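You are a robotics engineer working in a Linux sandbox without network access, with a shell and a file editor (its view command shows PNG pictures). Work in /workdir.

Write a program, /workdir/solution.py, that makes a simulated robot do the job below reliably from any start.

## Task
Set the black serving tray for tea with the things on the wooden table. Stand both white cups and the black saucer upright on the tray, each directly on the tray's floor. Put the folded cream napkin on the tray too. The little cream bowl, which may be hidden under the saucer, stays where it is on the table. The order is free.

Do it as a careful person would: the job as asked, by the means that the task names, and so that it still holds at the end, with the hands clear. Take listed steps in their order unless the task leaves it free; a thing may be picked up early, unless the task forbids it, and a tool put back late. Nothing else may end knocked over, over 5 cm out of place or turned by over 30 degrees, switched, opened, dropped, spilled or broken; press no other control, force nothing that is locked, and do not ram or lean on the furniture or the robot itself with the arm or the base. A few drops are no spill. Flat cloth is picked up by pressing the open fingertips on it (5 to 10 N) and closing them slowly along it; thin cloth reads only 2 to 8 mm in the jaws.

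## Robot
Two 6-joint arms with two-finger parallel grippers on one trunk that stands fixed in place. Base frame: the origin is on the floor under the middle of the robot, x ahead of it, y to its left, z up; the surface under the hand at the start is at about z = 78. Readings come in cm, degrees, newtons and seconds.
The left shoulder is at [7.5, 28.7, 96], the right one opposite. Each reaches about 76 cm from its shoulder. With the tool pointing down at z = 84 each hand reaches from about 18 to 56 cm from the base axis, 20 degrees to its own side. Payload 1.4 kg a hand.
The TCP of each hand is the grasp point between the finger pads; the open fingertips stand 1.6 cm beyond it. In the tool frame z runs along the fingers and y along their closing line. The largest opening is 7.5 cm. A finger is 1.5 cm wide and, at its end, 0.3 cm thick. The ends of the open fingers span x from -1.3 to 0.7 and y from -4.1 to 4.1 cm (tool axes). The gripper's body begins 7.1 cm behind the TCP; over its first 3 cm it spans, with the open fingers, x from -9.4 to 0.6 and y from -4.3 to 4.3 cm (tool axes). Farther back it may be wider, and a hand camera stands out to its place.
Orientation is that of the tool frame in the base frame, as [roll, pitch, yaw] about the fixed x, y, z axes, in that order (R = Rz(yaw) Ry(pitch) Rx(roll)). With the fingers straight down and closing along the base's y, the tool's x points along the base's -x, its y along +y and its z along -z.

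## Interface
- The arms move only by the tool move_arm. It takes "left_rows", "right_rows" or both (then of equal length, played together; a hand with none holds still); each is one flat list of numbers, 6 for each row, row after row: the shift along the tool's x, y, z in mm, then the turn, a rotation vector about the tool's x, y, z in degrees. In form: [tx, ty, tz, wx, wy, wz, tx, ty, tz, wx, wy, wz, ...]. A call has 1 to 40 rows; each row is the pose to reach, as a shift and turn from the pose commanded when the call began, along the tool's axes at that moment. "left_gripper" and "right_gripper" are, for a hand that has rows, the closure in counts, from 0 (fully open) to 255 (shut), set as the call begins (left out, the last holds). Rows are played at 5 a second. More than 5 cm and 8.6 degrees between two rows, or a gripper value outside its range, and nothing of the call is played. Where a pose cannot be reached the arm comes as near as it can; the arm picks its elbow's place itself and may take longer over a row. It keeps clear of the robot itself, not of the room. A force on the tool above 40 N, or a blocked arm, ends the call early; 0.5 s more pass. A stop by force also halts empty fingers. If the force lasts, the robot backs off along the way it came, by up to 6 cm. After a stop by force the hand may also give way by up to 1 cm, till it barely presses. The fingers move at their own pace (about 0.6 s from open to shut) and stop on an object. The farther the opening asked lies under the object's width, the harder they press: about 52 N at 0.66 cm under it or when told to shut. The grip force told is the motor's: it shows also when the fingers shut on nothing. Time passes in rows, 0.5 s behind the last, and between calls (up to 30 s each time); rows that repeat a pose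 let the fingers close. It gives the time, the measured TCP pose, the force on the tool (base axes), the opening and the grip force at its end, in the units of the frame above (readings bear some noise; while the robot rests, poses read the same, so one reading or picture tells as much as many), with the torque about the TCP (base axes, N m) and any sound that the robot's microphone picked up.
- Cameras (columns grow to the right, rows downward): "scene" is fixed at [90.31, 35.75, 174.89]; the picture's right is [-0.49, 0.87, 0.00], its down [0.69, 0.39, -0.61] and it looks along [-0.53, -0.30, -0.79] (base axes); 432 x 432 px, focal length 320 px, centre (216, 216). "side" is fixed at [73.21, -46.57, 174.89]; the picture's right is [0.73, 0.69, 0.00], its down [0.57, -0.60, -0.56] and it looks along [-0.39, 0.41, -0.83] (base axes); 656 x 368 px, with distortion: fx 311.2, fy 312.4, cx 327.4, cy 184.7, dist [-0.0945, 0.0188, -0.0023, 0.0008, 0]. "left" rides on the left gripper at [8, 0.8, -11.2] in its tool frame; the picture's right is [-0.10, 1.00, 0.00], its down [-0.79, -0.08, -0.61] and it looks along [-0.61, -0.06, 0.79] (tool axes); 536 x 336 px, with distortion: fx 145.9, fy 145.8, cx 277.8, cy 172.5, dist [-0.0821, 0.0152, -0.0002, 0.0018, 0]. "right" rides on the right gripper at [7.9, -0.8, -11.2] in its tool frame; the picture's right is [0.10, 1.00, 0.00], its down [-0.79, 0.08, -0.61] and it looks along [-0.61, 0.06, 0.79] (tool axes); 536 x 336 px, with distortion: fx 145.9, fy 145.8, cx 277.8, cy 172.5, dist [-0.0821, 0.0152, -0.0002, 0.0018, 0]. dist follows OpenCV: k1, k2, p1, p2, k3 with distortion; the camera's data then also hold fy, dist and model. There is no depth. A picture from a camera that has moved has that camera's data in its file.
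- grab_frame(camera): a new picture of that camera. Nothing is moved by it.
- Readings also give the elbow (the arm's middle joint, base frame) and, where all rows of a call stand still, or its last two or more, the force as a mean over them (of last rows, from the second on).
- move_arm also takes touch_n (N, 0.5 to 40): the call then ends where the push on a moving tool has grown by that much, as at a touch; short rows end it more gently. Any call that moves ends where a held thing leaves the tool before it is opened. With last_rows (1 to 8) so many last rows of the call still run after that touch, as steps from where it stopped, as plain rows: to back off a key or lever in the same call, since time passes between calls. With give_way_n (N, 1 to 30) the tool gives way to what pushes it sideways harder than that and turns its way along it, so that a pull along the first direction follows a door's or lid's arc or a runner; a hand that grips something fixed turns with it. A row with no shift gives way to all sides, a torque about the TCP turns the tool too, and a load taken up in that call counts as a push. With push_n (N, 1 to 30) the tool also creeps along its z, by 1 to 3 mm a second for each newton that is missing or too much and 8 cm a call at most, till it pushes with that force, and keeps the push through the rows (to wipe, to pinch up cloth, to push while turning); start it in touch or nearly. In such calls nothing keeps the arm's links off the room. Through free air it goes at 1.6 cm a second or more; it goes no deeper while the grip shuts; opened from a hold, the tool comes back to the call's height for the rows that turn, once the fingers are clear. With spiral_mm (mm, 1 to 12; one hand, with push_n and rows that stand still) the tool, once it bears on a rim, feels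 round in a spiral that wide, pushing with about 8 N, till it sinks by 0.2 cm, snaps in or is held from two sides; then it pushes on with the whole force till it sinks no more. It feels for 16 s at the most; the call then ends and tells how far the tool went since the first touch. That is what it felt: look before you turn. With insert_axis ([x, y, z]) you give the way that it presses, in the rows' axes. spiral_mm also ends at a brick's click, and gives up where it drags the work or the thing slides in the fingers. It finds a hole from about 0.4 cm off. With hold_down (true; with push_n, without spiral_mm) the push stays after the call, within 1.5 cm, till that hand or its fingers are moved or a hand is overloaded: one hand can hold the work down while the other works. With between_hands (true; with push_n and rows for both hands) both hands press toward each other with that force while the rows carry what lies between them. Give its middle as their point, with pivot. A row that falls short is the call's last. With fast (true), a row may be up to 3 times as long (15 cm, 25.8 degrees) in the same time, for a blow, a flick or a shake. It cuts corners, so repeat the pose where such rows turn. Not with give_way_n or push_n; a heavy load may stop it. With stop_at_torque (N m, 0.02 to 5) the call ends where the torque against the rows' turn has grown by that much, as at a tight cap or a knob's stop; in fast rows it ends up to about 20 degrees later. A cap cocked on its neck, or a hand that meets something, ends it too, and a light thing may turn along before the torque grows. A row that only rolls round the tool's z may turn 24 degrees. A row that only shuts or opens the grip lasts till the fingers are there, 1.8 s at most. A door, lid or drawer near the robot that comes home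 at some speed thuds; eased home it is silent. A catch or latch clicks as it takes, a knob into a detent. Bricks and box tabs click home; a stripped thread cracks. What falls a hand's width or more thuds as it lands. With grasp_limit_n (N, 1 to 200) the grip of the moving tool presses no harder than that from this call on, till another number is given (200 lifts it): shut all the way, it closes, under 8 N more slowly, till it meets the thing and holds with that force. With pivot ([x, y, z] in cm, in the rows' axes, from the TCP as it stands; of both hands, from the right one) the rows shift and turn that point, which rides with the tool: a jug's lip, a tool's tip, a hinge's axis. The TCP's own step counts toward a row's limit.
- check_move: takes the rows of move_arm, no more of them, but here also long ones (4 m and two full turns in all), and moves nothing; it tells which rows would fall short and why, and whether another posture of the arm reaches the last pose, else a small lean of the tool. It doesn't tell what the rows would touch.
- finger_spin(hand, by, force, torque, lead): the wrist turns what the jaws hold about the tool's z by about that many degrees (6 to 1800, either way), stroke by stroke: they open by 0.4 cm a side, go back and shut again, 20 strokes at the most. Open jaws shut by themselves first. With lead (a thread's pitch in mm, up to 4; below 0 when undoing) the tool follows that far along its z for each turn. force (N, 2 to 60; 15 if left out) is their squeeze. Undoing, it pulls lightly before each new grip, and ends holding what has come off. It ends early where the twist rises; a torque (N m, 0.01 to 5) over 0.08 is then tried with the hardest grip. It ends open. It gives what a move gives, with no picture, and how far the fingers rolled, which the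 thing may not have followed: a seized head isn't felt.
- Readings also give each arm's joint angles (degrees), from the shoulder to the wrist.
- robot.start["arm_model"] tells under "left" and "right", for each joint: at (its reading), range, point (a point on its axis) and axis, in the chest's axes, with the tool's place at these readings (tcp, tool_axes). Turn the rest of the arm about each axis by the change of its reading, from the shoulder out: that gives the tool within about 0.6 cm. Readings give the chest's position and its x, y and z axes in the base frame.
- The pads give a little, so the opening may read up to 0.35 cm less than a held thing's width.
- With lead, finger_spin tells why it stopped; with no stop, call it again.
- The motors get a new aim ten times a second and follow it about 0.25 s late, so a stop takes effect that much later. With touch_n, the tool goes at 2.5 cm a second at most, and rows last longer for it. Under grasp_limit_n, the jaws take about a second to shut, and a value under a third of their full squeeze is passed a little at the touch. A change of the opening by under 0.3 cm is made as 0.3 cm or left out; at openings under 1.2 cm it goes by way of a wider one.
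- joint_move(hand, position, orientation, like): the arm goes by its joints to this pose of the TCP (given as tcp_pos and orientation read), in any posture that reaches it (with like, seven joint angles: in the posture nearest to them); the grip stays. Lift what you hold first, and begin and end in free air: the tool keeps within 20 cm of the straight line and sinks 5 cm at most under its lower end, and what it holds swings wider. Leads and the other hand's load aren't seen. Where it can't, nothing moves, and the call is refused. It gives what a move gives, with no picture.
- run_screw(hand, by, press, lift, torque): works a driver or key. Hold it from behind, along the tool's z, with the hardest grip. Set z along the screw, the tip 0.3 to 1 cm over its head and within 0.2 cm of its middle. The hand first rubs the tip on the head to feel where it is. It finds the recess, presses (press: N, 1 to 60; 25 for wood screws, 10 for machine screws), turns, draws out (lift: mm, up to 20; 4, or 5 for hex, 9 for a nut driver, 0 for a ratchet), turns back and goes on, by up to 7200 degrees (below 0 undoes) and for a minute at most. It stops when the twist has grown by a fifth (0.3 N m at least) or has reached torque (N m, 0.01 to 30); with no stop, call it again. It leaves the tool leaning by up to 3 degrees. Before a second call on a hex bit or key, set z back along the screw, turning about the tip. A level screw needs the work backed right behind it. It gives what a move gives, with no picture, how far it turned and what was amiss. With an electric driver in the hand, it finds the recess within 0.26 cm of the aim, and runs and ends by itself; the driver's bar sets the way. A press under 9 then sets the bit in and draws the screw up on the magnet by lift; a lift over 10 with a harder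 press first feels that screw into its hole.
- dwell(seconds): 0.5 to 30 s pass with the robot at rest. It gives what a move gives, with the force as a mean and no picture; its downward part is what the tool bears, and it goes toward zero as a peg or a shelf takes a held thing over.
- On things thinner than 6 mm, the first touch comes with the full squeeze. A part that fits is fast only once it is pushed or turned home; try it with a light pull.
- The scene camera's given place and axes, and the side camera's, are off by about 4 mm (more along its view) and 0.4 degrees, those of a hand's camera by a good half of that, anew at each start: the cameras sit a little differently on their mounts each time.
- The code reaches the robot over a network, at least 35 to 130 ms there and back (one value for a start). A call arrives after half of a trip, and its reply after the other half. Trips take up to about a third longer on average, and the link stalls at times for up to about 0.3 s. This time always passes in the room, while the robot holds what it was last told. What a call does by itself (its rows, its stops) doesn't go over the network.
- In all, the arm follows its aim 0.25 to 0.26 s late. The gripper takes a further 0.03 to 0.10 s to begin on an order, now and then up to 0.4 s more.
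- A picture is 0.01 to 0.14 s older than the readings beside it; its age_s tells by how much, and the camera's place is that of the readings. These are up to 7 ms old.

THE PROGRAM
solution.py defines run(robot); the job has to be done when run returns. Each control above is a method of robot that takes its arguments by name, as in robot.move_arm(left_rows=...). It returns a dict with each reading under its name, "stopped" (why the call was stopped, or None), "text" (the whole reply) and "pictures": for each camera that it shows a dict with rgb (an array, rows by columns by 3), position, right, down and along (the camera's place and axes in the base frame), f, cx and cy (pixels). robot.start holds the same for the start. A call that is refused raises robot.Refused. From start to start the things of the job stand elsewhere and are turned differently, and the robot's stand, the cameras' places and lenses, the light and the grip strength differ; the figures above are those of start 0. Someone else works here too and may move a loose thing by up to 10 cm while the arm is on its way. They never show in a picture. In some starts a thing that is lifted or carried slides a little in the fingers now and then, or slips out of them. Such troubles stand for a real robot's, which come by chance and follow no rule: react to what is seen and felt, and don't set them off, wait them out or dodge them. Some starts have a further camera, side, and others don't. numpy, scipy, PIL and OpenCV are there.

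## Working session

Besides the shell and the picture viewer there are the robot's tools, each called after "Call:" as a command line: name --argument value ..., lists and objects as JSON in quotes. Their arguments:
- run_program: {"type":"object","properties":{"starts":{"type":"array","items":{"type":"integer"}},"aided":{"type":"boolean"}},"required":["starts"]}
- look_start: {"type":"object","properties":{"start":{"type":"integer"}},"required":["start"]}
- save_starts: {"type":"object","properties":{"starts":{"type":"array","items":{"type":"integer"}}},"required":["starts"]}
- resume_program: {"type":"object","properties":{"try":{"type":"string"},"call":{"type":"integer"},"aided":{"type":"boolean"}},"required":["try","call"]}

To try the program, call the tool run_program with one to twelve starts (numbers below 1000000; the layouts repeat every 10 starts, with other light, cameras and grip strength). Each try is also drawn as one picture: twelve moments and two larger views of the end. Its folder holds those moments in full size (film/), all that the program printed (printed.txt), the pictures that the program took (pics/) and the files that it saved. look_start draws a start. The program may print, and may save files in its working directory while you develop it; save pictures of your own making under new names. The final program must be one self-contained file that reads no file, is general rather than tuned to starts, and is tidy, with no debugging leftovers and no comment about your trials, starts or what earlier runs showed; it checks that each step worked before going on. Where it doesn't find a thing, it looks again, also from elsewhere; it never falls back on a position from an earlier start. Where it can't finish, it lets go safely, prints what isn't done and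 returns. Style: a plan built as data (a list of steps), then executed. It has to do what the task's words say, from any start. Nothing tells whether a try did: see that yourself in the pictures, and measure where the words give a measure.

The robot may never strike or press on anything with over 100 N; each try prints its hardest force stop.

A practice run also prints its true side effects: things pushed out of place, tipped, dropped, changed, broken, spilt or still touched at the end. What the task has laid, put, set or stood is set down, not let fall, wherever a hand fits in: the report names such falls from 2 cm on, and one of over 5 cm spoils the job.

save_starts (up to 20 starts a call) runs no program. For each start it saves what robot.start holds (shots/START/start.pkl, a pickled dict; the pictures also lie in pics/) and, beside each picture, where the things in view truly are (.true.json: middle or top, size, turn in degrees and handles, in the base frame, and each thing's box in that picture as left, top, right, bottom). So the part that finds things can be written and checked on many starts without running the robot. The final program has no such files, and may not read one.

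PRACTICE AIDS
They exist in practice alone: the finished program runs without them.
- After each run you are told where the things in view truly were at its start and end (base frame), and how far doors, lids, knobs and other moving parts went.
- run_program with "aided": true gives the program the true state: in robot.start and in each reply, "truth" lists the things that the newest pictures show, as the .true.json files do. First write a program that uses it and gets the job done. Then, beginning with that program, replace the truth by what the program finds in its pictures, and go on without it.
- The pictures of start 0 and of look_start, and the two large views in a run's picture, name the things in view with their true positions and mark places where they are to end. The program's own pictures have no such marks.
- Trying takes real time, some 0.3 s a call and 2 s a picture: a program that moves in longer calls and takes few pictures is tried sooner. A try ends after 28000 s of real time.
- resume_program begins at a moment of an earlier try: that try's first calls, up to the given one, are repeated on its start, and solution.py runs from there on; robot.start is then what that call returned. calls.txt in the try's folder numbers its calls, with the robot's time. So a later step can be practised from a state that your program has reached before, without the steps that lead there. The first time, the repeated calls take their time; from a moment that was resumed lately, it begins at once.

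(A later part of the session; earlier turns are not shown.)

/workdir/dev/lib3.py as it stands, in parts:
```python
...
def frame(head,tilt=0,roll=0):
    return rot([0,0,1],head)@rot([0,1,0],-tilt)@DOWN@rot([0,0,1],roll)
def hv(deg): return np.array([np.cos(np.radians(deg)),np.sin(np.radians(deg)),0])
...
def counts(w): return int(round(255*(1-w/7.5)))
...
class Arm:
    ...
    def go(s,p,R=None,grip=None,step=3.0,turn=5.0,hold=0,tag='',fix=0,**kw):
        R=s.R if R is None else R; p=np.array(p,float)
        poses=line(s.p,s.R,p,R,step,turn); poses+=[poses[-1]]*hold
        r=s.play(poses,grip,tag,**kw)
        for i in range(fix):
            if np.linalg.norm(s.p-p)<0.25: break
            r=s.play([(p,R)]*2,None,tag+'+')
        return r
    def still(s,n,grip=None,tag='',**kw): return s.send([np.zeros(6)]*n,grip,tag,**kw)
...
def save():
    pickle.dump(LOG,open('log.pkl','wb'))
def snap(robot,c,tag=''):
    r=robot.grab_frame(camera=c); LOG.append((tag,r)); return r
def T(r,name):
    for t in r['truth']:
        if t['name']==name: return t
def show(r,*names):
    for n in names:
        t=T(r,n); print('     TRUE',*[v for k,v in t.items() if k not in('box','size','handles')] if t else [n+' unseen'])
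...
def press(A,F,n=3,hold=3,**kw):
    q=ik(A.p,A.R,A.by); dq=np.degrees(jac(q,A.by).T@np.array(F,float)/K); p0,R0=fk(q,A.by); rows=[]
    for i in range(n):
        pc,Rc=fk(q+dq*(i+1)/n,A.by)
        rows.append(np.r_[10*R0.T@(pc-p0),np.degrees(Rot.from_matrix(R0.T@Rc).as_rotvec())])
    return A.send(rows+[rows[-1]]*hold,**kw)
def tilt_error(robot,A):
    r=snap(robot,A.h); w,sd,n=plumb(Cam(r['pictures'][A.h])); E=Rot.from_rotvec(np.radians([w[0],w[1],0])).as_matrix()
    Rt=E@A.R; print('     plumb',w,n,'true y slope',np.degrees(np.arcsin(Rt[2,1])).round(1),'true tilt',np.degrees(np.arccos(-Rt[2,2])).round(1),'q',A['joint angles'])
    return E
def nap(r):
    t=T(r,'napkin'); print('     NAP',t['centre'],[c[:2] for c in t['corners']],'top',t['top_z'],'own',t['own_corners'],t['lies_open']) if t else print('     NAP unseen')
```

View /tmp/a.png

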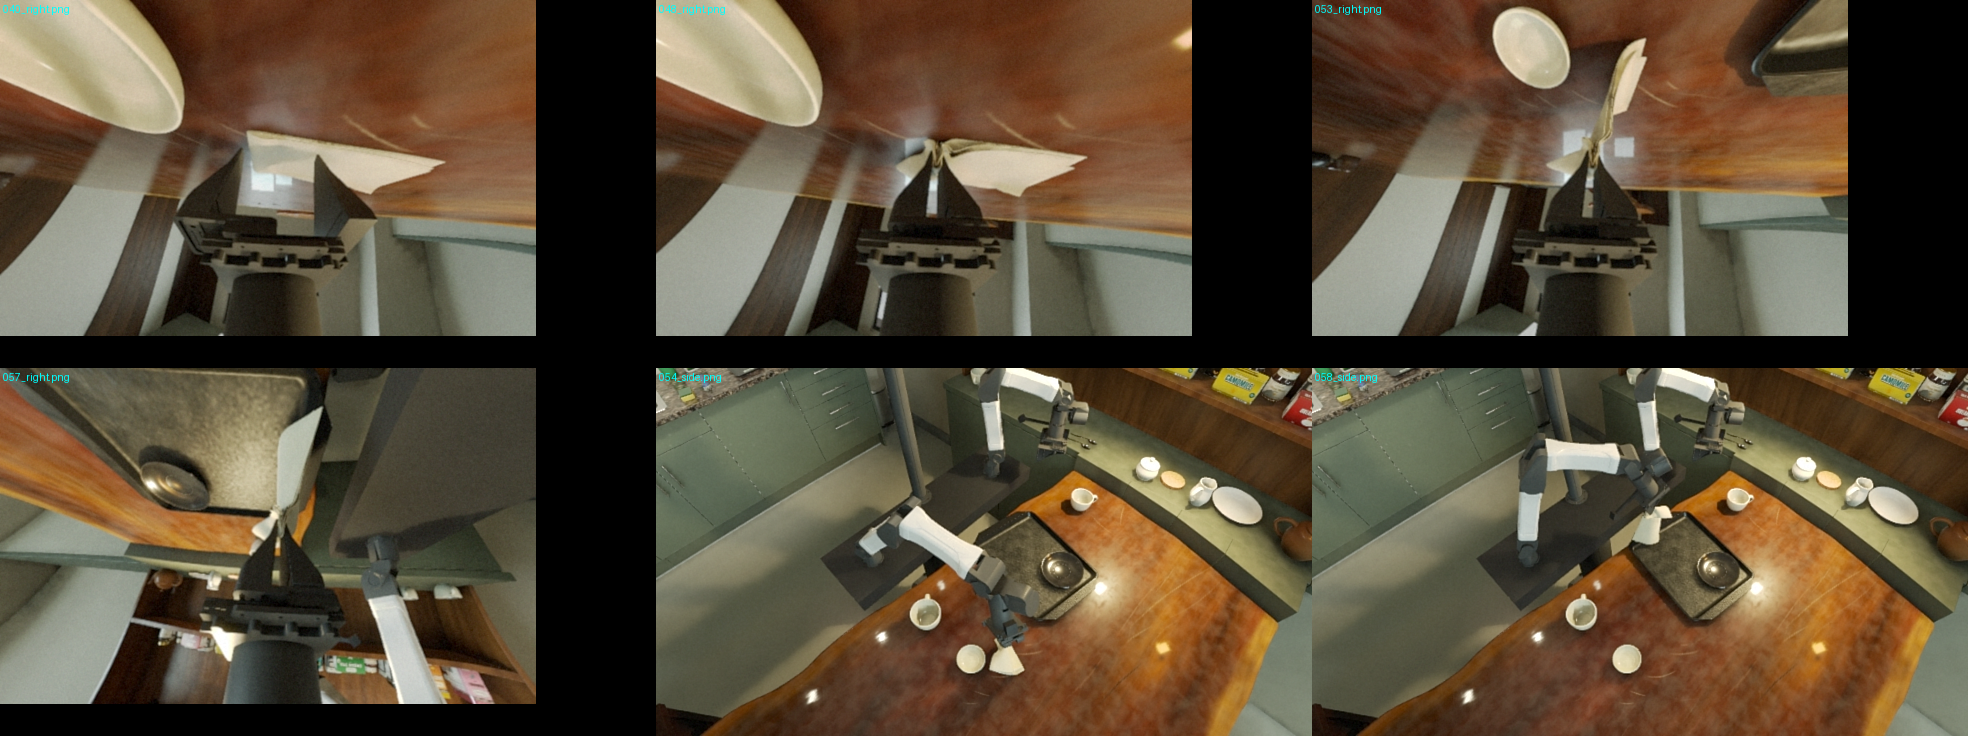

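```bash
cd /workdir; ls; ls dev runs; cat dev/lib3.py
```

```text
dev
pics
runs
shots
solution.py
start0
dev:
boxfit.py
cam.py
e1.py
e2.py
e3.py
e4.py
e5.py
e6.py
e7.py
e8.py
e9.py
kin.py
lib0.py
lib1.py
lib2.py
lib3.py
mont.py
plumb.py
pr.sh
q1.py

runs:
002_start0
003_start0
004_start0
005_start0
006_start0
007_start0
008_start0
009_start0
010_start0
011_start0
import numpy as np, pickle, time
from scipy.spatial.transform import Rotation as Rot
np.set_printoptions(precision=2,suppress=True,linewidth=160)
def unit(v):
    v=np.asarray(v,float); return v/np.linalg.norm(v)
def rot(axis,deg): return Rot.from_rotvec(unit(axis)*np.radians(deg)).as_matrix()
DOWN=np.diag([-1.,1.,-1.])
def frame(head,tilt=0,roll=0):
    return rot([0,0,1],head)@rot([0,1,0],-tilt)@DOWN@rot([0,0,1],roll)
def hv(deg): return np.array([np.cos(np.radians(deg)),np.sin(np.radians(deg)),0])
Z=np.array([0,0,1.])
def counts(w): return int(round(255*(1-w/7.5)))
UP,FORE,BEND=26.4,25.224,13.76
def ik(p,R,by):
    x,z=R[:,0],R[:,2]
    d=p-16.65*z-4.4*x-np.array([6,by,96])
    az=np.arctan2(d[1],d[0]); er=np.array([np.cos(az),np.sin(az),0]); et=np.cross(Z,er)
    side=np.arcsin(z@et); pitch=np.arctan2(-z[2],z@er)
    x0=-np.sin(pitch)*er-np.cos(pitch)*Z; y0=np.cross(z,x0)
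    roll=np.arctan2(x@y0,x@x0)
    r=np.hypot(d[0],d[1])-7.4*np.cos(pitch)-2; h=d[2]+7.4*np.sin(pitch); D=np.hypot(r,h)
    el=np.arccos(np.clip((D*D-UP**2-FORE**2)/(2*UP*FORE),-1,1))
    sh=np.arctan2(r,h)-np.arctan2(FORE*np.sin(el),UP+FORE*np.cos(el))
    az,sh,el,pitch,side,roll=np.degrees([az,sh,el,pitch,side,roll])
    el+=BEND
    return np.array([az,sh,el,pitch-sh-el+90,side,roll])
def fk(q,by):
    az,sh,el,wp,side,roll=q
    er=hv(az); et=np.cross(Z,er)
    def dirn(a): a=np.radians(a); return np.cos(a)*er-np.sin(a)*Z
    pitch=sh+el-90+wp
    w=np.array([6,by,96])+2*er+UP*dirn(sh-90)+FORE*dirn(sh+el-90-BEND)+7.4*dirn(pitch)
    s,r=np.radians([side,roll])
    z=np.cos(s)*dirn(pitch)+np.sin(s)*et; x0=dirn(pitch+90); y0=np.cross(z,x0)
    x=np.cos(r)*x0+np.sin(r)*y0
    return w+16.65*z+4.4*x,np.column_stack([x,np.cross(z,x),z])
LOG=[]
LAG=np.array([0.2,0.65,0.5,0.25,0.2,0.2])
def line(pa,Ra,pb,Rb,step,turn):
    pb=np.array(pb,float); w=Rot.from_matrix(Ra.T@Rb).as_rotvec()
    n=int(max(1,np.ceil(np.linalg.norm(pb-pa)/step),np.ceil(np.degrees(np.linalg.norm(w))/turn)))
    return [(pa+(pb-pa)*i/n,Ra@Rot.from_rotvec(w*i/n).as_matrix()) for i in range(1,n+1)]
class Arm:
    def __init__(s,robot,hand):
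        s.robot=robot; s.h=hand; s.r=robot.start; s.by=30 if hand=='left' else -30
        s.s=np.zeros(6)
    def __getitem__(s,k): return s.r[s.h+'_'+k]
    @property
    def p(s): return np.array(s['tcp_pos'])
    @property
    def R(s): return Rot.from_euler('xyz',s['orientation'],degrees=True).as_matrix()
    def send(s,rows,grip=None,tag='',goal=None,**kw):
        a={s.h+'_rows':[float(v) for r in rows for v in r]}
        if grip is not None: a[s.h+'_gripper']=int(grip)
        s.r=s.robot.move_arm(**a,**kw); LOG.append((tag,s.r))
        e='' if goal is None else 'e %s %s'%(s.p-goal[0],np.degrees(Rot.from_matrix(s.R@goal[1].T).as_rotvec()).round(1))
        print(len(LOG),tag,'t',s.r['time'],'p',s.p,e,'F',s['force'],'w',s['width'],s['finger_force'])
        extra=[l for l in s.r['text'].split('\n') if not l.startswith(('time','left_','right_','chest','left joints','right joints'))]
        if extra: print('     ',extra)
        return s.r
    def play(s,poses,grip=None,tag='',**kw):
        q=ik(s.p,s.R,s.by); p0,R0=fk(q+LAG*s.s,s.by); rows=[]
        for p,R in poses:
            qn=ik(p,R,s.by); s.s=np.clip(s.s+(qn-q)/0.5,-1,1); q=qn
            pc,Rc=fk(q+LAG*s.s,s.by)
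            rows.append(np.r_[10*R0.T@(pc-p0),np.degrees(Rot.from_matrix(R0.T@Rc).as_rotvec())])
        return s.send(rows,grip,tag,poses[-1],**kw)
    def go(s,p,R=None,grip=None,step=3.0,turn=5.0,hold=0,tag='',fix=0,**kw):
        R=s.R if R is None else R; p=np.array(p,float)
        poses=line(s.p,s.R,p,R,step,turn); poses+=[poses[-1]]*hold
        r=s.play(poses,grip,tag,**kw)
        for i in range(fix):
            if np.linalg.norm(s.p-p)<0.25: break
            r=s.play([(p,R)]*2,None,tag+'+')
        return r
    def still(s,n,grip=None,tag='',**kw): return s.send([np.zeros(6)]*n,grip,tag,**kw)
    def nudge(s,d,n=2,hold=2,grip=None,tag='',**kw):
        v=np.r_[10*s.R.T@np.array(d,float),0,0,0]
        return s.send([v*(i+1)/n for i in range(n)]+[v]*hold,grip,tag,**kw)
def save():
    pickle.dump(LOG,open('log.pkl','wb'))
def snap(robot,c,tag=''):
    r=robot.grab_frame(camera=c); LOG.append((tag,r)); return r
def T(r,name):
    for t in r['truth']:
        if t['name']==name: return t
def show(r,*names):
    for n in names:
        t=T(r,n); print('     TRUE',*[v for k,v in t.items() if k not in('box','size','handles')] if t else [n+' unseen'])
import numpy as np, cv2
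from scipy.spatial.transform import Rotation as Rot
class Cam:
    def __init__(s,pic):
        s.rgb=pic['rgb']; s.pos=np.array(pic['position'],float)
        A=np.array([pic['right'],pic['down'],pic['along']],float).T
        u,_,v=np.linalg.svd(A); s.A=u@v
        s.f=np.array([pic['f'],pic.get('fy',pic['f'])]); s.c=np.array([pic['cx'],pic['cy']])-0.5
        s.k=np.array(pic.get('dist',np.zeros(5)),float)
    def project(s,P,A=None,pos=None):
        Q=(P-(s.pos if pos is None else pos))@(s.A if A is None else A)
        z=np.maximum(Q[...,2],1e-3); x,y=Q[...,0]/z,Q[...,1]/z
        r2=np.minimum(x*x+y*y,9); k1,k2,p1,p2,k3=s.k
        g=1+k1*r2+k2*r2*r2+k3*r2**3
        xd=x*g+2*p1*x*y+p2*(r2+2*x*x); yd=y*g+p1*(r2+2*y*y)+2*p2*x*y
        return np.stack([xd,yd],-1)*s.f+s.c
    def rays(s,uv):
        K=np.array([[s.f[0],0,s.c[0]],[0,s.f[1],s.c[1]],[0,0,1]])
        n=cv2.undistortPointsIter(np.asarray(uv,float).reshape(-1,1,2),K,s.k,None,None,(3,40,1e-6)).reshape(-1,2)
        return np.c_[n,np.ones(len(n))]@s.A.T
def redness(rgb):
    f=cv2.GaussianBlur(rgb.astype(np.float32),(0,0),0.7)
    return (f[...,0]-f[...,1])/(f.sum(2)+20)
def plumb(cam,draw=False):
    g=cv2.cvtColor(cam.rgb,cv2.COLOR_RGB2GRAY).astype(np.float32)
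    g=np.clip(255*(g/255)**0.6,0,255).astype(np.uint8)
    seg=cv2.createLineSegmentDetector().detect(g)[0].reshape(-1,4)
    ln=np.hypot(*(seg[:,:2]-seg[:,2:]).T)
    mid=(seg[:,:2]+seg[:,2:])/2
    keep=(ln>12)&~((np.abs(mid[:,0]-cam.c[0])<108)&(mid[:,1]>140)&((mid[:,1]<285)|(np.abs(mid[:,0]-cam.c[0])<62)))
    seg,ln=seg[keep],ln[keep]
    a,b=cam.rays(seg[:,:2]),cam.rays(seg[:,2:])
    n=np.cross(a,b); n/=np.linalg.norm(n,axis=1)[:,None]
    m=a/np.linalg.norm(a,axis=1)[:,None]+b/np.linalg.norm(b,axis=1)[:,None]; m/=np.linalg.norm(m,axis=1)[:,None]
    s=np.hypot(m[:,0],m[:,1])
    k=(s>0.5)&(np.abs(n[:,2])/s<0.22); seg,ln,n,s=seg[k],ln[k],n[k],s[k]
    t=np.radians(np.arange(-9,9.01,0.15)); gx,gy=np.meshgrid(t,t)
    U=np.stack([gx,gy,np.ones_like(gx)],-1).reshape(-1,3)
    d=np.degrees(U@n.T/s); sig=0.35+12/ln
    sc=(np.exp(-0.5*(d/sig)**2)*ln).sum(1)
    i=sc.argmax(); inl=np.abs(d[i])<2*sig
    J=n[inl,:2]/(s*sig)[inl,None]; sd=np.sqrt(np.diag(np.linalg.inv(J.T@J+1e-3*np.eye(2))))
    u=U[i]
    w=np.degrees([u[1],-u[0]])
    if draw:
        im=cam.rgb[...,::-1].copy()
        for q,o in zip(seg,inl): cv2.line(im,tuple(q[:2].astype(int)),tuple(q[2:].astype(int)),(0,255,0) if o else (0,0,255),1)
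        return w,sd,inl.sum(),im
    return w,sd,inl.sum()

K=np.array([80,80,80,10,10,10.])
def jac(q,by):
    p,R=fk(q,by); J=np.zeros((3,6))
    for i in range(6):
        d=np.zeros(6); d[i]=0.01; J[:,i]=(fk(q+d,by)[0]-p)/np.radians(0.01)/100
    return J
def press(A,F,n=3,hold=3,**kw):
    q=ik(A.p,A.R,A.by); dq=np.degrees(jac(q,A.by).T@np.array(F,float)/K); p0,R0=fk(q,A.by); rows=[]
    for i in range(n):
        pc,Rc=fk(q+dq*(i+1)/n,A.by)
        rows.append(np.r_[10*R0.T@(pc-p0),np.degrees(Rot.from_matrix(R0.T@Rc).as_rotvec())])
    return A.send(rows+[rows[-1]]*hold,**kw)
def tilt_error(robot,A):
    r=snap(robot,A.h); w,sd,n=plumb(Cam(r['pictures'][A.h])); E=Rot.from_rotvec(np.radians([w[0],w[1],0])).as_matrix()
    Rt=E@A.R; print('     plumb',w,n,'true y slope',np.degrees(np.arcsin(Rt[2,1])).round(1),'true tilt',np.degrees(np.arccos(-Rt[2,2])).round(1),'q',A['joint angles'])
    return E
def nap(r):
    t=T(r,'napkin'); print('     NAP',t['centre'],[c[:2] for c in t['corners']],'top',t['top_z'],'own',t['own_corners'],t['lies_open']) if t else print('     NAP unseen')
```

```bash
cd /workdir; cat dev/e9.py; cat dev/pr.sh; cat dev/mont.py; tail -20 runs/011_start0/calls.txt
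```

```text
def saucer(robot,A,c2,h2):
    c=np.array(T(robot.start,'saucer')['centre']); c[2]=81.0
    head=50; tilt=57
    A.go([40,-47,98],frame(10,20,45),tag='x',grip=counts(3.5))
    R=frame(head,tilt,90); g=c-6.8*hv(head)+1.75*Z
    A.go(g-5*R[:,2]+4*Z,R,tag='pre0')
    A.go(g-5*R[:,2],R,tag='pre')
    A.go(g,R,step=1,tag='in',fix=1)
    r=A.still(8,grip=255,tag='close',grasp_limit_n=40)
    r=A.go(g+6*Z,R,step=1,tag='lift')
    R2=frame(h2,tilt,90); g2=c2-6.8*hv(h2)+1.75*Z
    r=A.go(g2+6*Z,R2,tag='carry',fix=1);show(r,'saucer')
    r=A.go(g2+1.5*Z,R2,step=1,tag='low',fix=1);show(r,'saucer')
    r=A.still(12,push_n=3,insert_axis=list(map(float,A.R.T@-Z)),tag='push');show(r,'saucer','serving tray')
    r=A.still(6,grip=counts(1.5),tag='open',grasp_limit_n=200); show(r,'saucer')
    r=A.go(A.p-4*R2[:,2],R2,step=0.7,tag='back'); show(r,'saucer','serving tray')
    A.go(A.p+10*Z,R2,tag='up')
def drag(robot,A):
    n=T(robot.start,'napkin'); c=np.array(n['centre']); c[2]=78.4
    R=frame(5,45,90)
    tip=c-2.0*hv(-20)
    g=tip-R@np.array([-0.3,0,1.6])
    A.go(g+10*Z-4*hv(0),R,tag='over',grip=255)
    A.go(g+1.5*Z,R,step=1,tag='low',fix=1)
    r=A.still(12,push_n=3,insert_axis=list(map(float,A.R.T@-Z)),tag='push');nap(r)
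    r=A.go(A.p+5*hv(130),A.R,step=0.5,tag='drag',hold=2); nap(r)
    r=A.go(A.p+8*Z,R,step=1,tag='lift'); nap(r)
    return r
def run(robot):
    L,A=Arm(robot,'left'),Arm(robot,'right')
    L.go([20,42,97],frame(30),tag='park')
    saucer(robot,A,np.array([53.8,14.3,78.3]),45)
    r=drag(robot,A)
    n=T(r,'napkin'); c=np.array(n['centre']); c[2]=78.4
    head=-21; tilt=36
    Rt=frame(head,tilt,0); R=Rt
    tip=c-5.2*hv(head+90)
    g=tip-R@np.array([-0.3,0,1.6])
    A.go(g+8*Z-2*hv(0),R,grip=0,tag='over')
    R=tilt_error(robot,A).T@Rt
    print(ik(g,R,-30))
    A.go(g+2*Z,R,step=1,tag='low')
    R=tilt_error(robot,A).T@Rt
    A.go(g-0.3*Z,R,step=0.5,tag='down',hold=3)
    for i in range(6):
        r=press(A,[0,0,-2.5],tag='press')
        if A['force'][2]>7: break
    nap(r)
    tilt_error(robot,A)
    for w in (6,4.5,3,1.5):
        r=A.still(2,grip=counts(w),tag='close',grasp_limit_n=200)
    r=A.still(6,grip=255,tag='close'); nap(r)
    snap(robot,'right')
    r=press(A,[0,0,6],tag='ease')
    r=A.go(A.p+8*Z+3*hv(head+90),R,step=0.7,tag='lift'); nap(r)
    r=A.go(A.p+9*Z-4*hv(0),R,step=1,tag='lift'); nap(r)
    snap(robot,'right');snap(robot,'side')
    R=frame(79,25,0)
    r=A.go([28.5,6,96],R,tag='carry',hold=3); nap(r)
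    snap(robot,'right');snap(robot,'side')
    save()
#!/bin/bash
cd /workdir/runs; d=${1:-$(ls -d * | tail -1)}; tr -s ' ' < $d/printed.txt | sed 's/\[ /[/g' | cut -c1-${W:-220}
import sys, glob
from PIL import Image, ImageDraw
# usage: mont.py out scale ncols [crop l,t,r,b | -] files...
out,scale,nc,crop=sys.argv[1],float(sys.argv[2]),int(sys.argv[3]),sys.argv[4]
ims=[]
for f in sys.argv[5:]:
    im=Image.open(f).convert('RGB')
    if crop!='-': im=im.crop(tuple(map(int,crop.split(','))))
    im=im.resize((int(im.width*scale),int(im.height*scale)),Image.LANCZOS)
    import os
    g=float(os.environ.get('G',1))
    if g!=1: im=im.point(lambda v:int(255*(v/255)**g))
    ImageDraw.Draw(im).text((3,3),'/'.join(f.split('/')[-3:]),fill=(0,255,255))
    ims.append(im)
w=max(i.width for i in ims);h=max(i.height for i in ims)
M=Image.new('RGB',(w*nc,h*((len(ims)+nc-1)//nc)))
for i,im in enumerate(ims): M.paste(im,((i%nc)*w,(i//nc)*h))
M.save(out)
25 53.6 s move_arm
26 55.4 s move_arm
27 57.2 s move_arm
28 59.0 s move_arm
29 60.8 s move_arm
30 60.9 s grab_frame
31 62.1 s move_arm
32 64.1 s move_arm
33 66.5 s move_arm
34 68.2 s move_arm
35 74.8 s move_arm
36 74.9 s grab_frame
37 76.7 s move_arm
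38 79.5 s move_arm
39 82.1 s move_arm
40 82.2 s grab_frame
41 82.3 s grab_frame
42 87.5 s move_arm
43 87.6 s grab_frame
44 87.7 s grab_frame
```

View /workdir/start0/pics/000_scene.png

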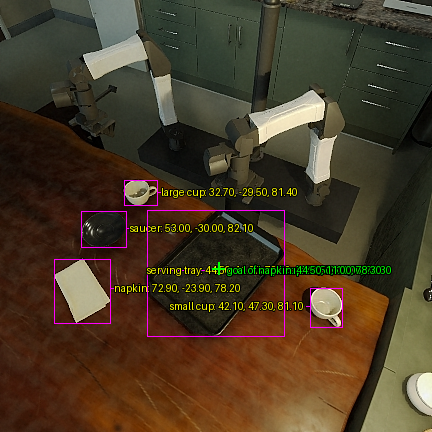

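```bash
cd /workdir; ls runs/011_start0 runs/011_start0/pics runs/011_start0/film; W=260 dev/pr.sh 011_start0 | tail -40; cat shots/0/pics/*scene.true.json
```

```text
runs/011_start0:
calls.txt
film
film.png
log.pkl
pics
printed.txt
solution.py

runs/011_start0/film:
00_0s.png
01_5s.png
02_17s.png
03_23s.png
04_29s.png
05_41s.png
06_46s.png
07_57s.png
08_64s.png
09_75s.png
10_87s.png
11_88s.png

runs/011_start0/pics:
000_left.json
000_left.png
000_right.json
000_right.png
000_scene.json
000_scene.png
000_side.json
000_side.png
030_right.json
030_right.png
033_right.json
033_right.png
040_right.json
040_right.png
048_right.json
048_right.png
053_right.json
053_right.png
054_side.json
054_side.png
057_right.json
057_right.png
058_side.json
058_side.png
13 open t 28.5 p [49.77 10.01 78.97] F [0.3, 0.0, -0.7] w 1.47 0.0
 TRUE saucer [54.5, 14.7, 79.4] -96.0 0 [78.3, 80.6]
14 back t 30.3 p [47.79 8.21 82.21] e [0.39 0.57 1.06] [2.1 -1.8 0.1] F [3.8, 3.0, -3.1] w 1.47 0.0
 TRUE saucer [54.4, 14.8, 79.4] -97.0 0 [78.3, 80.6]
 TRUE serving tray [44.5, 11.0, 79.2] -11.0 0 [78.0, 80.3]
15 up t 31.7 p [48.09 8.15 92.48] e [0.3 -0.06 0.27] [0.6 -0.4 -0. ] F [1.4, 1.9, -2.0] w 1.47 0.1
16 over t 34.9 p [65.65 -23.4 89.7 ] e [-0.22 -0.38 0.17] [-0.5 -0.2 -0.1] F [-1.2, 0.4, 0.1] w 0.0 40.7
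17 low t 37.5 p [69.95 -22.96 80.9 ] e [0.08 0.06 -0.13] [-0.2 0.4 -0.2] F [0.1, 0.4, 0.8] w 0.0 40.5
18 push t 40.5 p [70.6 -22.9 78.33] F [-6.0, -0.3, 3.5] w 0.0 40.1
 NAP [73.3, -23.8, 78.2] [[82.3, -17.2], [71.9, -12.7], [64.8, -31.1], [74.2, -34.9]] top 79.0 own [[71.9, -12.7, 78.1], [73.3, -13.3, 78.4], [71.8, -13.3, 78.2], [74.1, -12.9, 78.2]] 0.27
19 drag t 43.5 p [67.48 -18.88 78.3 ] e [0.09 0.19 -0.03] [0.2 -0.6 -0.2] F [3.9, -0.5, -0.5] w 0.0 40.3
 NAP [70.3, -19.9, 78.2] [[79.5, -13.5], [69.2, -8.8], [61.7, -27.1], [71.1, -31.0]] top 79.0 own [[69.2, -8.8, 78.1], [70.5, -9.4, 78.4], [69.1, -9.4, 78.2], [71.3, -9.0, 78.2]] 0.27
20 lift t 45.8 p [67.12 -18.83 85.12] e [-0.36 0.05 -1.18] [-0.2 2.3 -0. ] F [2.7, 0.3, -2.5] w 0.0 40.3
 NAP [70.1, -20.0, 78.2] [[79.3, -13.4], [69.0, -8.8], [61.6, -27.2], [70.9, -31.0]] top 79.4 own [[69.0, -8.8, 78.1], [69.8, -9.4, 78.4], [68.9, -9.4, 78.2], [71.1, -9.0, 78.2]] 0.27
21 over t 49.4 p [65.01 -24.33 87.76] e [-0.12 0.1 0.24] [0.1 -0.2 0.4] F [0.2, -0.9, 0.5] w 7.49 0.1
 plumb [0.75 -3.3 ] 14 true y slope 2.0 true tilt 39.1 q [8.4, 58.3, 0.0, 45.2, 43.8, 106.6, 24.2]
[8.11 81.74 16.28 52.91 -16.85 24.1 ]
23 low t 51.7 p [65.9 -24.61 79.65] e [-1.23 -0.18 -1.87] [-0.5 2.8 0.1] F [-4.2, -0.6, 1.4] w 7.49 0.0
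 plumb [3.75 -9. ] 9 true y slope 3.3 true tilt 38.0 q [8.1, 79.2, 0.0, 20.3, 54.1, 106.9, 24.0]
25 down t 53.6 p [65.7 -24.65 80.77] e [-1.43 -0.22 1.55] [0.6 -3. -0.1] F [-6.1, -0.6, 0.9] w 7.49 0.0
26 press t 55.4 p [65.19 -24.79 79.8 ] F [-5.3, -1.1, 1.7] w 7.49 0.0
27 press t 57.2 p [65.34 -24.68 79.69] F [1.9, 0.0, 4.0] w 7.49 0.1
28 press t 59.0 p [65.16 -24.63 79.64] F [1.6, -0.2, 6.7] w 7.49 0.0
29 press t 60.8 p [65.04 -24.64 79.57] F [-2.7, -1.2, 8.5] w 7.49 0.1
 NAP [70.2, -19.9, 78.2] [[79.4, -13.4], [69.0, -8.8], [61.6, -27.0], [70.9, -31.0]] top 79.3 own [[69.0, -8.8, 78.1], [69.9, -9.4, 78.4], [68.9, -9.3, 78.2], [71.2, -8.9, 78.2]] 0.27
 plumb [0.75 -3.6 ] 10 true y slope -3.7 true tilt 32.8 q [8.7, 80.9, 0.0, 16.8, 58.3, 108.5, 24.0]
31 close t 62.1 p [65.11 -24.35 79.52] F [-2.5, -1.2, 8.3] w 5.98 0.1
32 close t 64.1 p [65.43 -24.15 79.92] F [-2.3, 0.4, 11.2] w 4.55 0.1
33 close t 66.5 p [65.48 -24.13 79.37] F [-2.4, -0.4, 8.5] w 3.08 0.0
34 close t 68.2 p [66.07 -23.97 81.4 ] F [-2.1, 0.0, 12.4] w 1.33 0.9
35 close t 74.8 p [64.22 -24.3 79.24] F [-1.9, 0.9, 9.5] w 0.63 17.8
 NAP [69.5, -20.7, 78.4] [[78.1, -13.9], [67.4, -10.2], [63.3, -24.4], [68.9, -30.9]] top 80.8 own [[67.4, -10.2, 78.1], [67.3, -11.3, 78.3], [67.0, -11.0, 78.2], [69.5, -10.2, 78.2]] 0.23
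37 ease t 76.7 p [65.29 -24.35 80.79] F [-1.8, 0.2, 6.4] w 0.63 17.3
38 lift t 79.5 p [61.57 -23.08 82.53] e [-4.8 -1.53 -6.26] [0.1 5.1 -0.2] F [2.5, 0.4, -3.4] w 0.59 17.1
 ["right hand out of reach, approached as far as the arm can: row 11 (row 11: the arm can't take that pose from this posture; short by 0.6 cm and 0.0 degrees)"]
 NAP [68.3, -20.9, 82.0] [[76.4, -16.1], [66.0, -11.7], [63.1, -22.9], [67.7, -29.8]] top 88.2 own [[66.0, -11.7, 78.1], [66.0, -12.7, 78.3], [65.5, -12.5, 78.1], [68.1, -11.8, 78.2]] 0.18
39 lift t 82.1 p [57.94 -23.06 91.96] e [0.37 0.02 0.43] [0.1 -1.6 0.1] F [7.2, 2.0, 1.3] w 0.63 17.3
 NAP [60.4, -23.3, 85.8] [[66.5, -20.9], [55.6, -17.8], [56.1, -23.6], [60.7, -30.4]] top 93.2 own [[55.6, -17.8, 78.1], [56.2, -18.5, 78.6], [55.4, -18.6, 78.7], [57.8, -17.6, 78.1]] 0.11
42 carry t 87.5 p [28.39 5.84 96.2 ] e [-0.11 -0.16 0.2 ] [-0.3 -0.3 -0.6] F [-2.7, -3.2, -2.3] w 0.35 52.1
 NAP [27.7, 8.5, 89.2] [[32.9, 12.7], [26.7, 14.4], [23.5, 2.5], [28.3, 4.9]] top 97.3 own [[23.5, 2.5, 81.6], [24.3, 3.4, 82.4], [24.2, 3.1, 82.3], [24.4, 3.2, 80.7]] 0.06
{"time_s": 0.0, "things": [{"name": "saucer", "centre": [53.0, -30.0, 82.1], "size": [15.2, 14.8, 2.3], "yaw": -90.0, "tilt": 0, "foot_top_z": [81.0, 83.3], "box": [81, 211, 126, 247]}, {"name": "tray", "top": [44.5, 11.0, 78.3], "size": [33.6, 26.6], "yaw": -11.0}, {"name": "small cup", "centre": [42.1, 47.3, 81.1], "size": [11.7, 9.0, 6.3], "yaw": 54.0, "tilt": 0, "foot_top_z": [78.0, 84.3], "handles": [[45.2, 51.6, 81.9]], "box": [310, 288, 342, 327]}, {"name": "large cup", "centre": [32.7, -29.5, 81.4], "size": [12.2, 9.5, 6.9], "yaw": 135.0, "tilt": 0, "foot_top_z": [78.0, 84.9], "handles": [[28.7, -25.5, 82.3]], "box": [124, 180, 157, 205]}, {"name": "napkin", "centre": [72.9, -23.9, 78.2],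 "corners": [[81.9, -17.2, 78.1], [71.5, -12.8, 78.1], [64.5, -31.2, 78.4], [73.9, -34.9, 78.0]], "top_z": 79.0, "own_corners": [[71.5, -12.8, 78.1], [72.8, -13.4, 78.4], [71.4, -13.3, 78.2], [73.6, -12.9, 78.2]], "lies_open": 0.27, "box": [54, 259, 110, 323]}, {"name": "serving tray", "centre": [44.5, 11.0, 79.2], "size": [43.2, 30.3, 2.3], "yaw": -11.0, "tilt": 0, "foot_top_z": [78.0, 80.3], "handles": [[24.4, 14.7, 80.1], [64.6, 7.3, 80.1]], "box": [147, 210, 284, 336]}, {"name": "tasting bowl", "centre": [53.0, -30.0, 79.5], "size": [8.5, 8.3, 3.0], "yaw": -90.0, "tilt": 0, "foot_top_z": [78.0, 81.0]}]}
```

```bash
cd /workdir/dev; cat > e10.py <<'EOF'
def run(robot):
    A=Arm(robot,'right')
    R=frame(79,25,0)
    end=np.array([43.4,4.1,78.3]); d=hv(-11)
    off=-R@np.array([-0.3,0,1.6])
    R=tilt_error(robot,A).T@R
    for back,h in ((14,14),(9,8.5),(4,4),(0,1.2)):
        r=A.go(end+off-back*d+h*Z,R,step=1,tag='lay'); nap(r)
        snap(robot,'side')
    snap(robot,'right')
    r=A.go(end+off+0.3*Z,R,step=0.5,tag='down',hold=2); nap(r)
    for i in range(4):
        if A['force'][2]>3: break
        r=press(A,[0,0,-2.5],tag='press')
    nap(r)
    for w in (2,4,6,7.5):
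        r=A.still(3,grip=counts(w),tag='open'); nap(r)
    snap(robot,'side')
    r=press(A,[0,0,4],tag='ease')
    r=A.go(A.p+8*Z,R,step=0.7,tag='lift'); nap(r)
    snap(robot,'right');snap(robot,'side');snap(robot,'scene')
    show(r,'saucer','serving tray')
    save()
EOF
cat lib3.py e10.py > ../solution.py
```

```text
(no output)
```

Call:
resume_program --try "011_start0" --call 42 --aided true

```text
start 0: the program ran to its end; ended at 110 s after 22 calls; force stops 0; side effects: none; picture: runs/012_start0/film.png
truly, at the start (base frame, cm): saucer middle [53.0, -30.0, 82.1], turned -90.0 degrees; tray top [44.5, 11.0, 78.3], turned -11.0 degrees; small cup middle [42.1, 47.3, 81.1], turned 54.0 degrees; large cup middle [32.7, -29.5, 81.4], turned 135.0 degrees; napkin middle [72.9, -23.9, 78.2], its own corners [[71.5, -12.8, 78.1], [72.8, -13.4, 78.4], [71.4, -13.3, 78.2], [73.6, -12.9, 78.2]], 27% lying open; serving tray middle [44.5, 11.0, 79.2], turned -11.0 degrees; tasting bowl middle [53.0, -30.0, 79.5], turned -90.0 degrees
truly, at the end (base frame, cm): saucer middle [54.4, 14.8, 79.4], turned -97.0 degrees; tray top [44.5, 11.0, 78.3], turned -11.0 degrees; small cup middle [42.1, 47.3, 81.1], turned 54.0 degrees; large cup middle [32.7, -29.5, 81.4], turned 135.0 degrees; napkin middle [36.7, 7.9, 78.8], its own corners [[26.6, 2.4, 78.4], [27.3, 4.7, 78.8], [27.2, 4.3, 78.7], [26.0, 4.5, 78.4]], 26% lying open; serving tray middle [44.5, 11.0, 79.2], turned -11.0 degrees; teaspoon middle [21.5, 71.5, 86.7], turned -4.0 degrees; teaspoon middle [22.0, 76.2, 86.7], turned 3.0 degrees; tasting bowl middle [53.0, -30.0, 79.5], turned -90.0 degrees
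 0.3 -0.1  0.2] F [0.9, 1.2, 0.2] w 0.35 52.2
     NAP [35.3, 7.1, 80.1] [[39.7, 3.2], [43.7, 10.8], [27.5, 12.0], [27.2, 0.0]] top 85.1 own [[27.2, 0.0, 78.8], [27.8, 2.2, 79.6], [27.7, 1.9, 79.4], [26.6, 2.1, 78.4]] 0.2
8 lay t 95.5 p [43.17  3.24 80.79] e [-0.05  0.07 -0.03] [ 0.2 -0.3  0.3] F [-10.0, -5.1, 1.1] w 0.35 51.6
     NAP [38.2, 6.5, 78.9] [[43.6, 2.3], [47.6, 10.5], [29.9, 11.7], [29.5, -0.3]] top 82.0 own [[29.5, -0.3, 78.7], [30.0, 1.8, 78.7], [30.0, 1.5, 78.6], [28.6, 1.6, 78.4]] 0.23
11 down t 97.1 p [43.59  3.46 80.49] e [0.37 0.29 0.57] [ 0.7 -0.5  0.1] F [-3.2, -2.3, 2.2] w 0.35 52.2
     NAP [38.6, 6.6, 78.9] [[44.0, 2.4], [48.0, 10.8], [30.1, 11.7], [29.9, -0.3]] top 81.7 own [[29.9, -0.3, 78.6], [30.4, 1.8, 78.7], [30.3, 1.5, 78.6], [29.0, 1.5, 78.4]] 0.23
12 press t 98.9 p [43.58  3.45 80.17]  F [-1.9, -1.0, 4.6] w 0.35 51.9
     NAP [38.7, 6.6, 78.8] [[43.9, 2.3], [48.0, 10.8], [30.2, 11.7], [30.1, -0.3]] top 81.4 own [[30.1, -0.3, 78.5], [30.5, 1.9, 78.7], [30.5, 1.6, 78.6], [29.2, 1.6, 78.4]] 0.23
13 open t 100.3 p [43.54  3.47 80.03]  F [-3.5, -2.6, 2.1] w 1.96 0.1
     NAP [38.1, 6.9, 78.8] [[44.5, 2.2], [47.4, 11.6], [29.5, 12.1], [29.2, 0.1]] top 81.1 own [[29.2, 0.1, 78.4], [29.6, 2.3, 78.7], [29.5, 2.0, 78.6], [28.3, 2.0, 78.4]] 0.24
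14 open t 101.7 p [43.53  3.48 80.03]  F [-2.3, -0.7, 3.4] w 3.95 0.1
     NAP [37.5, 7.4, 78.8] [[47.1, 11.9], [29.2, 13.2], [27.9, 1.2], [45.5, 2.0]] top 80.6 own [[27.9, 1.2, 78.4], [28.5, 3.4, 78.8], [28.4, 3.1, 78.6], [27.2, 3.3, 78.4]] 0.26
15 open t 103.1 p [43.52  3.49 80.03]  F [-1.9, -1.4, 3.3] w 5.95 0.0
     NAP [37.3, 7.6, 78.7] [[47.1, 11.9], [29.2, 14.0], [27.3, 2.1], [46.4, 1.8]] top 80.4 own [[27.3, 2.1, 78.4], [28.0, 4.3, 78.8], [27.9, 3.9, 78.7], [26.6, 4.2, 78.4]] 0.26
16 open t 104.5 p [43.53  3.47 80.  ]  F [-1.2, -0.5, 2.9] w 7.49 0.0
     NAP [36.7, 7.9, 78.8] [[46.5, 11.9], [28.6, 14.3], [26.6, 2.5], [45.3, 1.8]] top 80.3 own [[26.6, 2.5, 78.4], [27.2, 4.7, 78.8], [27.2, 4.3, 78.7], [26.0, 4.6, 78.4]] 0.26
18 ease t 106.4 p [43.62  3.62 80.04]  F [0.5, 0.6, 0.6] w 7.49 0.2
19 lift t 109.4 p [43.53  3.57 88.06] e [-0.09 -0.05  0.02] [0.4 0.2 0.3] F [0.1, -1.5, -2.7] w 7.49 0.1
     NAP [36.7, 7.9, 78.8] [[46.6, 12.0], [28.6, 14.3], [26.6, 2.4], [45.3, 1.9]] top 80.3 own [[26.6, 2.4, 78.4], [27.3, 4.7, 78.8], [27.2, 4.3, 78.7], [26.0, 4.5, 78.4]] 0.26
     TRUE saucer [54.4, 14.8, 79.4] -97.0 0 [78.3, 80.6]
     TRUE serving tray [44.5, 11.0, 79.2] -11.0 0 [78.0, 80.3]
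```

```bash
cd /workdir; ls runs/012_start0/pics; W=200 dev/pr.sh 012_start0 | head -12; G=0.7 python3 dev/mont.py pics/m1.png 2 3 200,60,460,260 runs/012_start0/pics/*side.png | true; 
```

```text
058_right.json
058_right.png
060_side.json
060_side.png
062_side.json
062_side.png
065_side.json
065_side.png
067_side.json
067_side.png
068_right.json
068_right.png
077_side.json
077_side.png
080_right.json
080_right.png
081_side.json
081_side.png
082_scene.json
082_scene.png
 plumb [1.65 -2.55] 16 true y slope -2.5 true tilt 27.0 q [56.6, 20.7, 0.0, 84.9, 51.2, 81.3, -20.1]
2 lay t 88.8 p [29.62 6.15 93.65] e [0.14 0.31 0.03] [-0. -0.3 0. ] F [-4.9, -5.5, -1.7] w 0.35 52.2
 NAP [28.3, 8.6, 86.7] [[34.0, 12.8], [27.8, 14.8], [25.4, 2.5], [27.3, 0.1]] top 94.8 own [[27.3, 0.1, 79.6], [25.4, 2.8, 80.2], [25.4, 2.5, 80.1], [25.6, 2.1, 78.7]] 0.08
4 lay t 91.3 p [34.19 4.61 87.6 ] e [-0.19 -0.28 -0.52] [-0.7 0.8 0. ] F [-0.6, -0.7, 0.6] w 0.35 52.4
 NAP [31.9, 7.3, 82.1] [[38.8, 10.9], [27.1, 12.4], [26.0, 0.4], [31.6, 1.3]] top 88.8 own [[26.4, 0.2, 78.8], [25.6, 2.6, 80.0], [25.5, 2.3, 79.9], [26.1, 2.0, 78.4]] 0.15
6 lay t 93.6 p [39.33 4.17 83.95] e [0.04 0.24 0.33] [0.3 -0.1 0.2] F [0.9, 1.2, 0.2] w 0.35 52.2
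 NAP [35.3, 7.1, 80.1] [[39.7, 3.2], [43.7, 10.8], [27.5, 12.0], [27.2, 0.0]] top 85.1 own [[27.2, 0.0, 78.8], [27.8, 2.2, 79.6], [27.7, 1.9, 79.4], [26.6, 2.1, 78.4]] 0.2
8 lay t 95.5 p [43.17 3.24 80.79] e [-0.05 0.07 -0.03] [0.2 -0.3 0.3] F [-10.0, -5.1, 1.1] w 0.35 51.6
 NAP [38.2, 6.5, 78.9] [[43.6, 2.3], [47.6, 10.5], [29.9, 11.7], [29.5, -0.3]] top 82.0 own [[29.5, -0.3, 78.7], [30.0, 1.8, 78.7], [30.0, 1.5, 78.6], [28.6, 1.6, 78.4]] 0.23
11 down t 97.1 p [43.59 3.46 80.49] e [0.37 0.29 0.57] [0.7 -0.5 0.1] F [-3.2, -2.3, 2.2] w 0.35 52.2
 NAP [38.6, 6.6, 78.9] [[44.0, 2.4], [48.0, 10.8], [30.1, 11.7], [29.9, -0.3]] top 81.7 own [[29.9, -0.3, 78.6], [30.4, 1.8, 78.7], [30.3, 1.5, 78.6], [29.0, 1.5, 78.4]] 0.23
12 press t 98.9 p [43.58 3.45 80.17] F [-1.9, -1.0, 4.6] w 0.35 51.9
```

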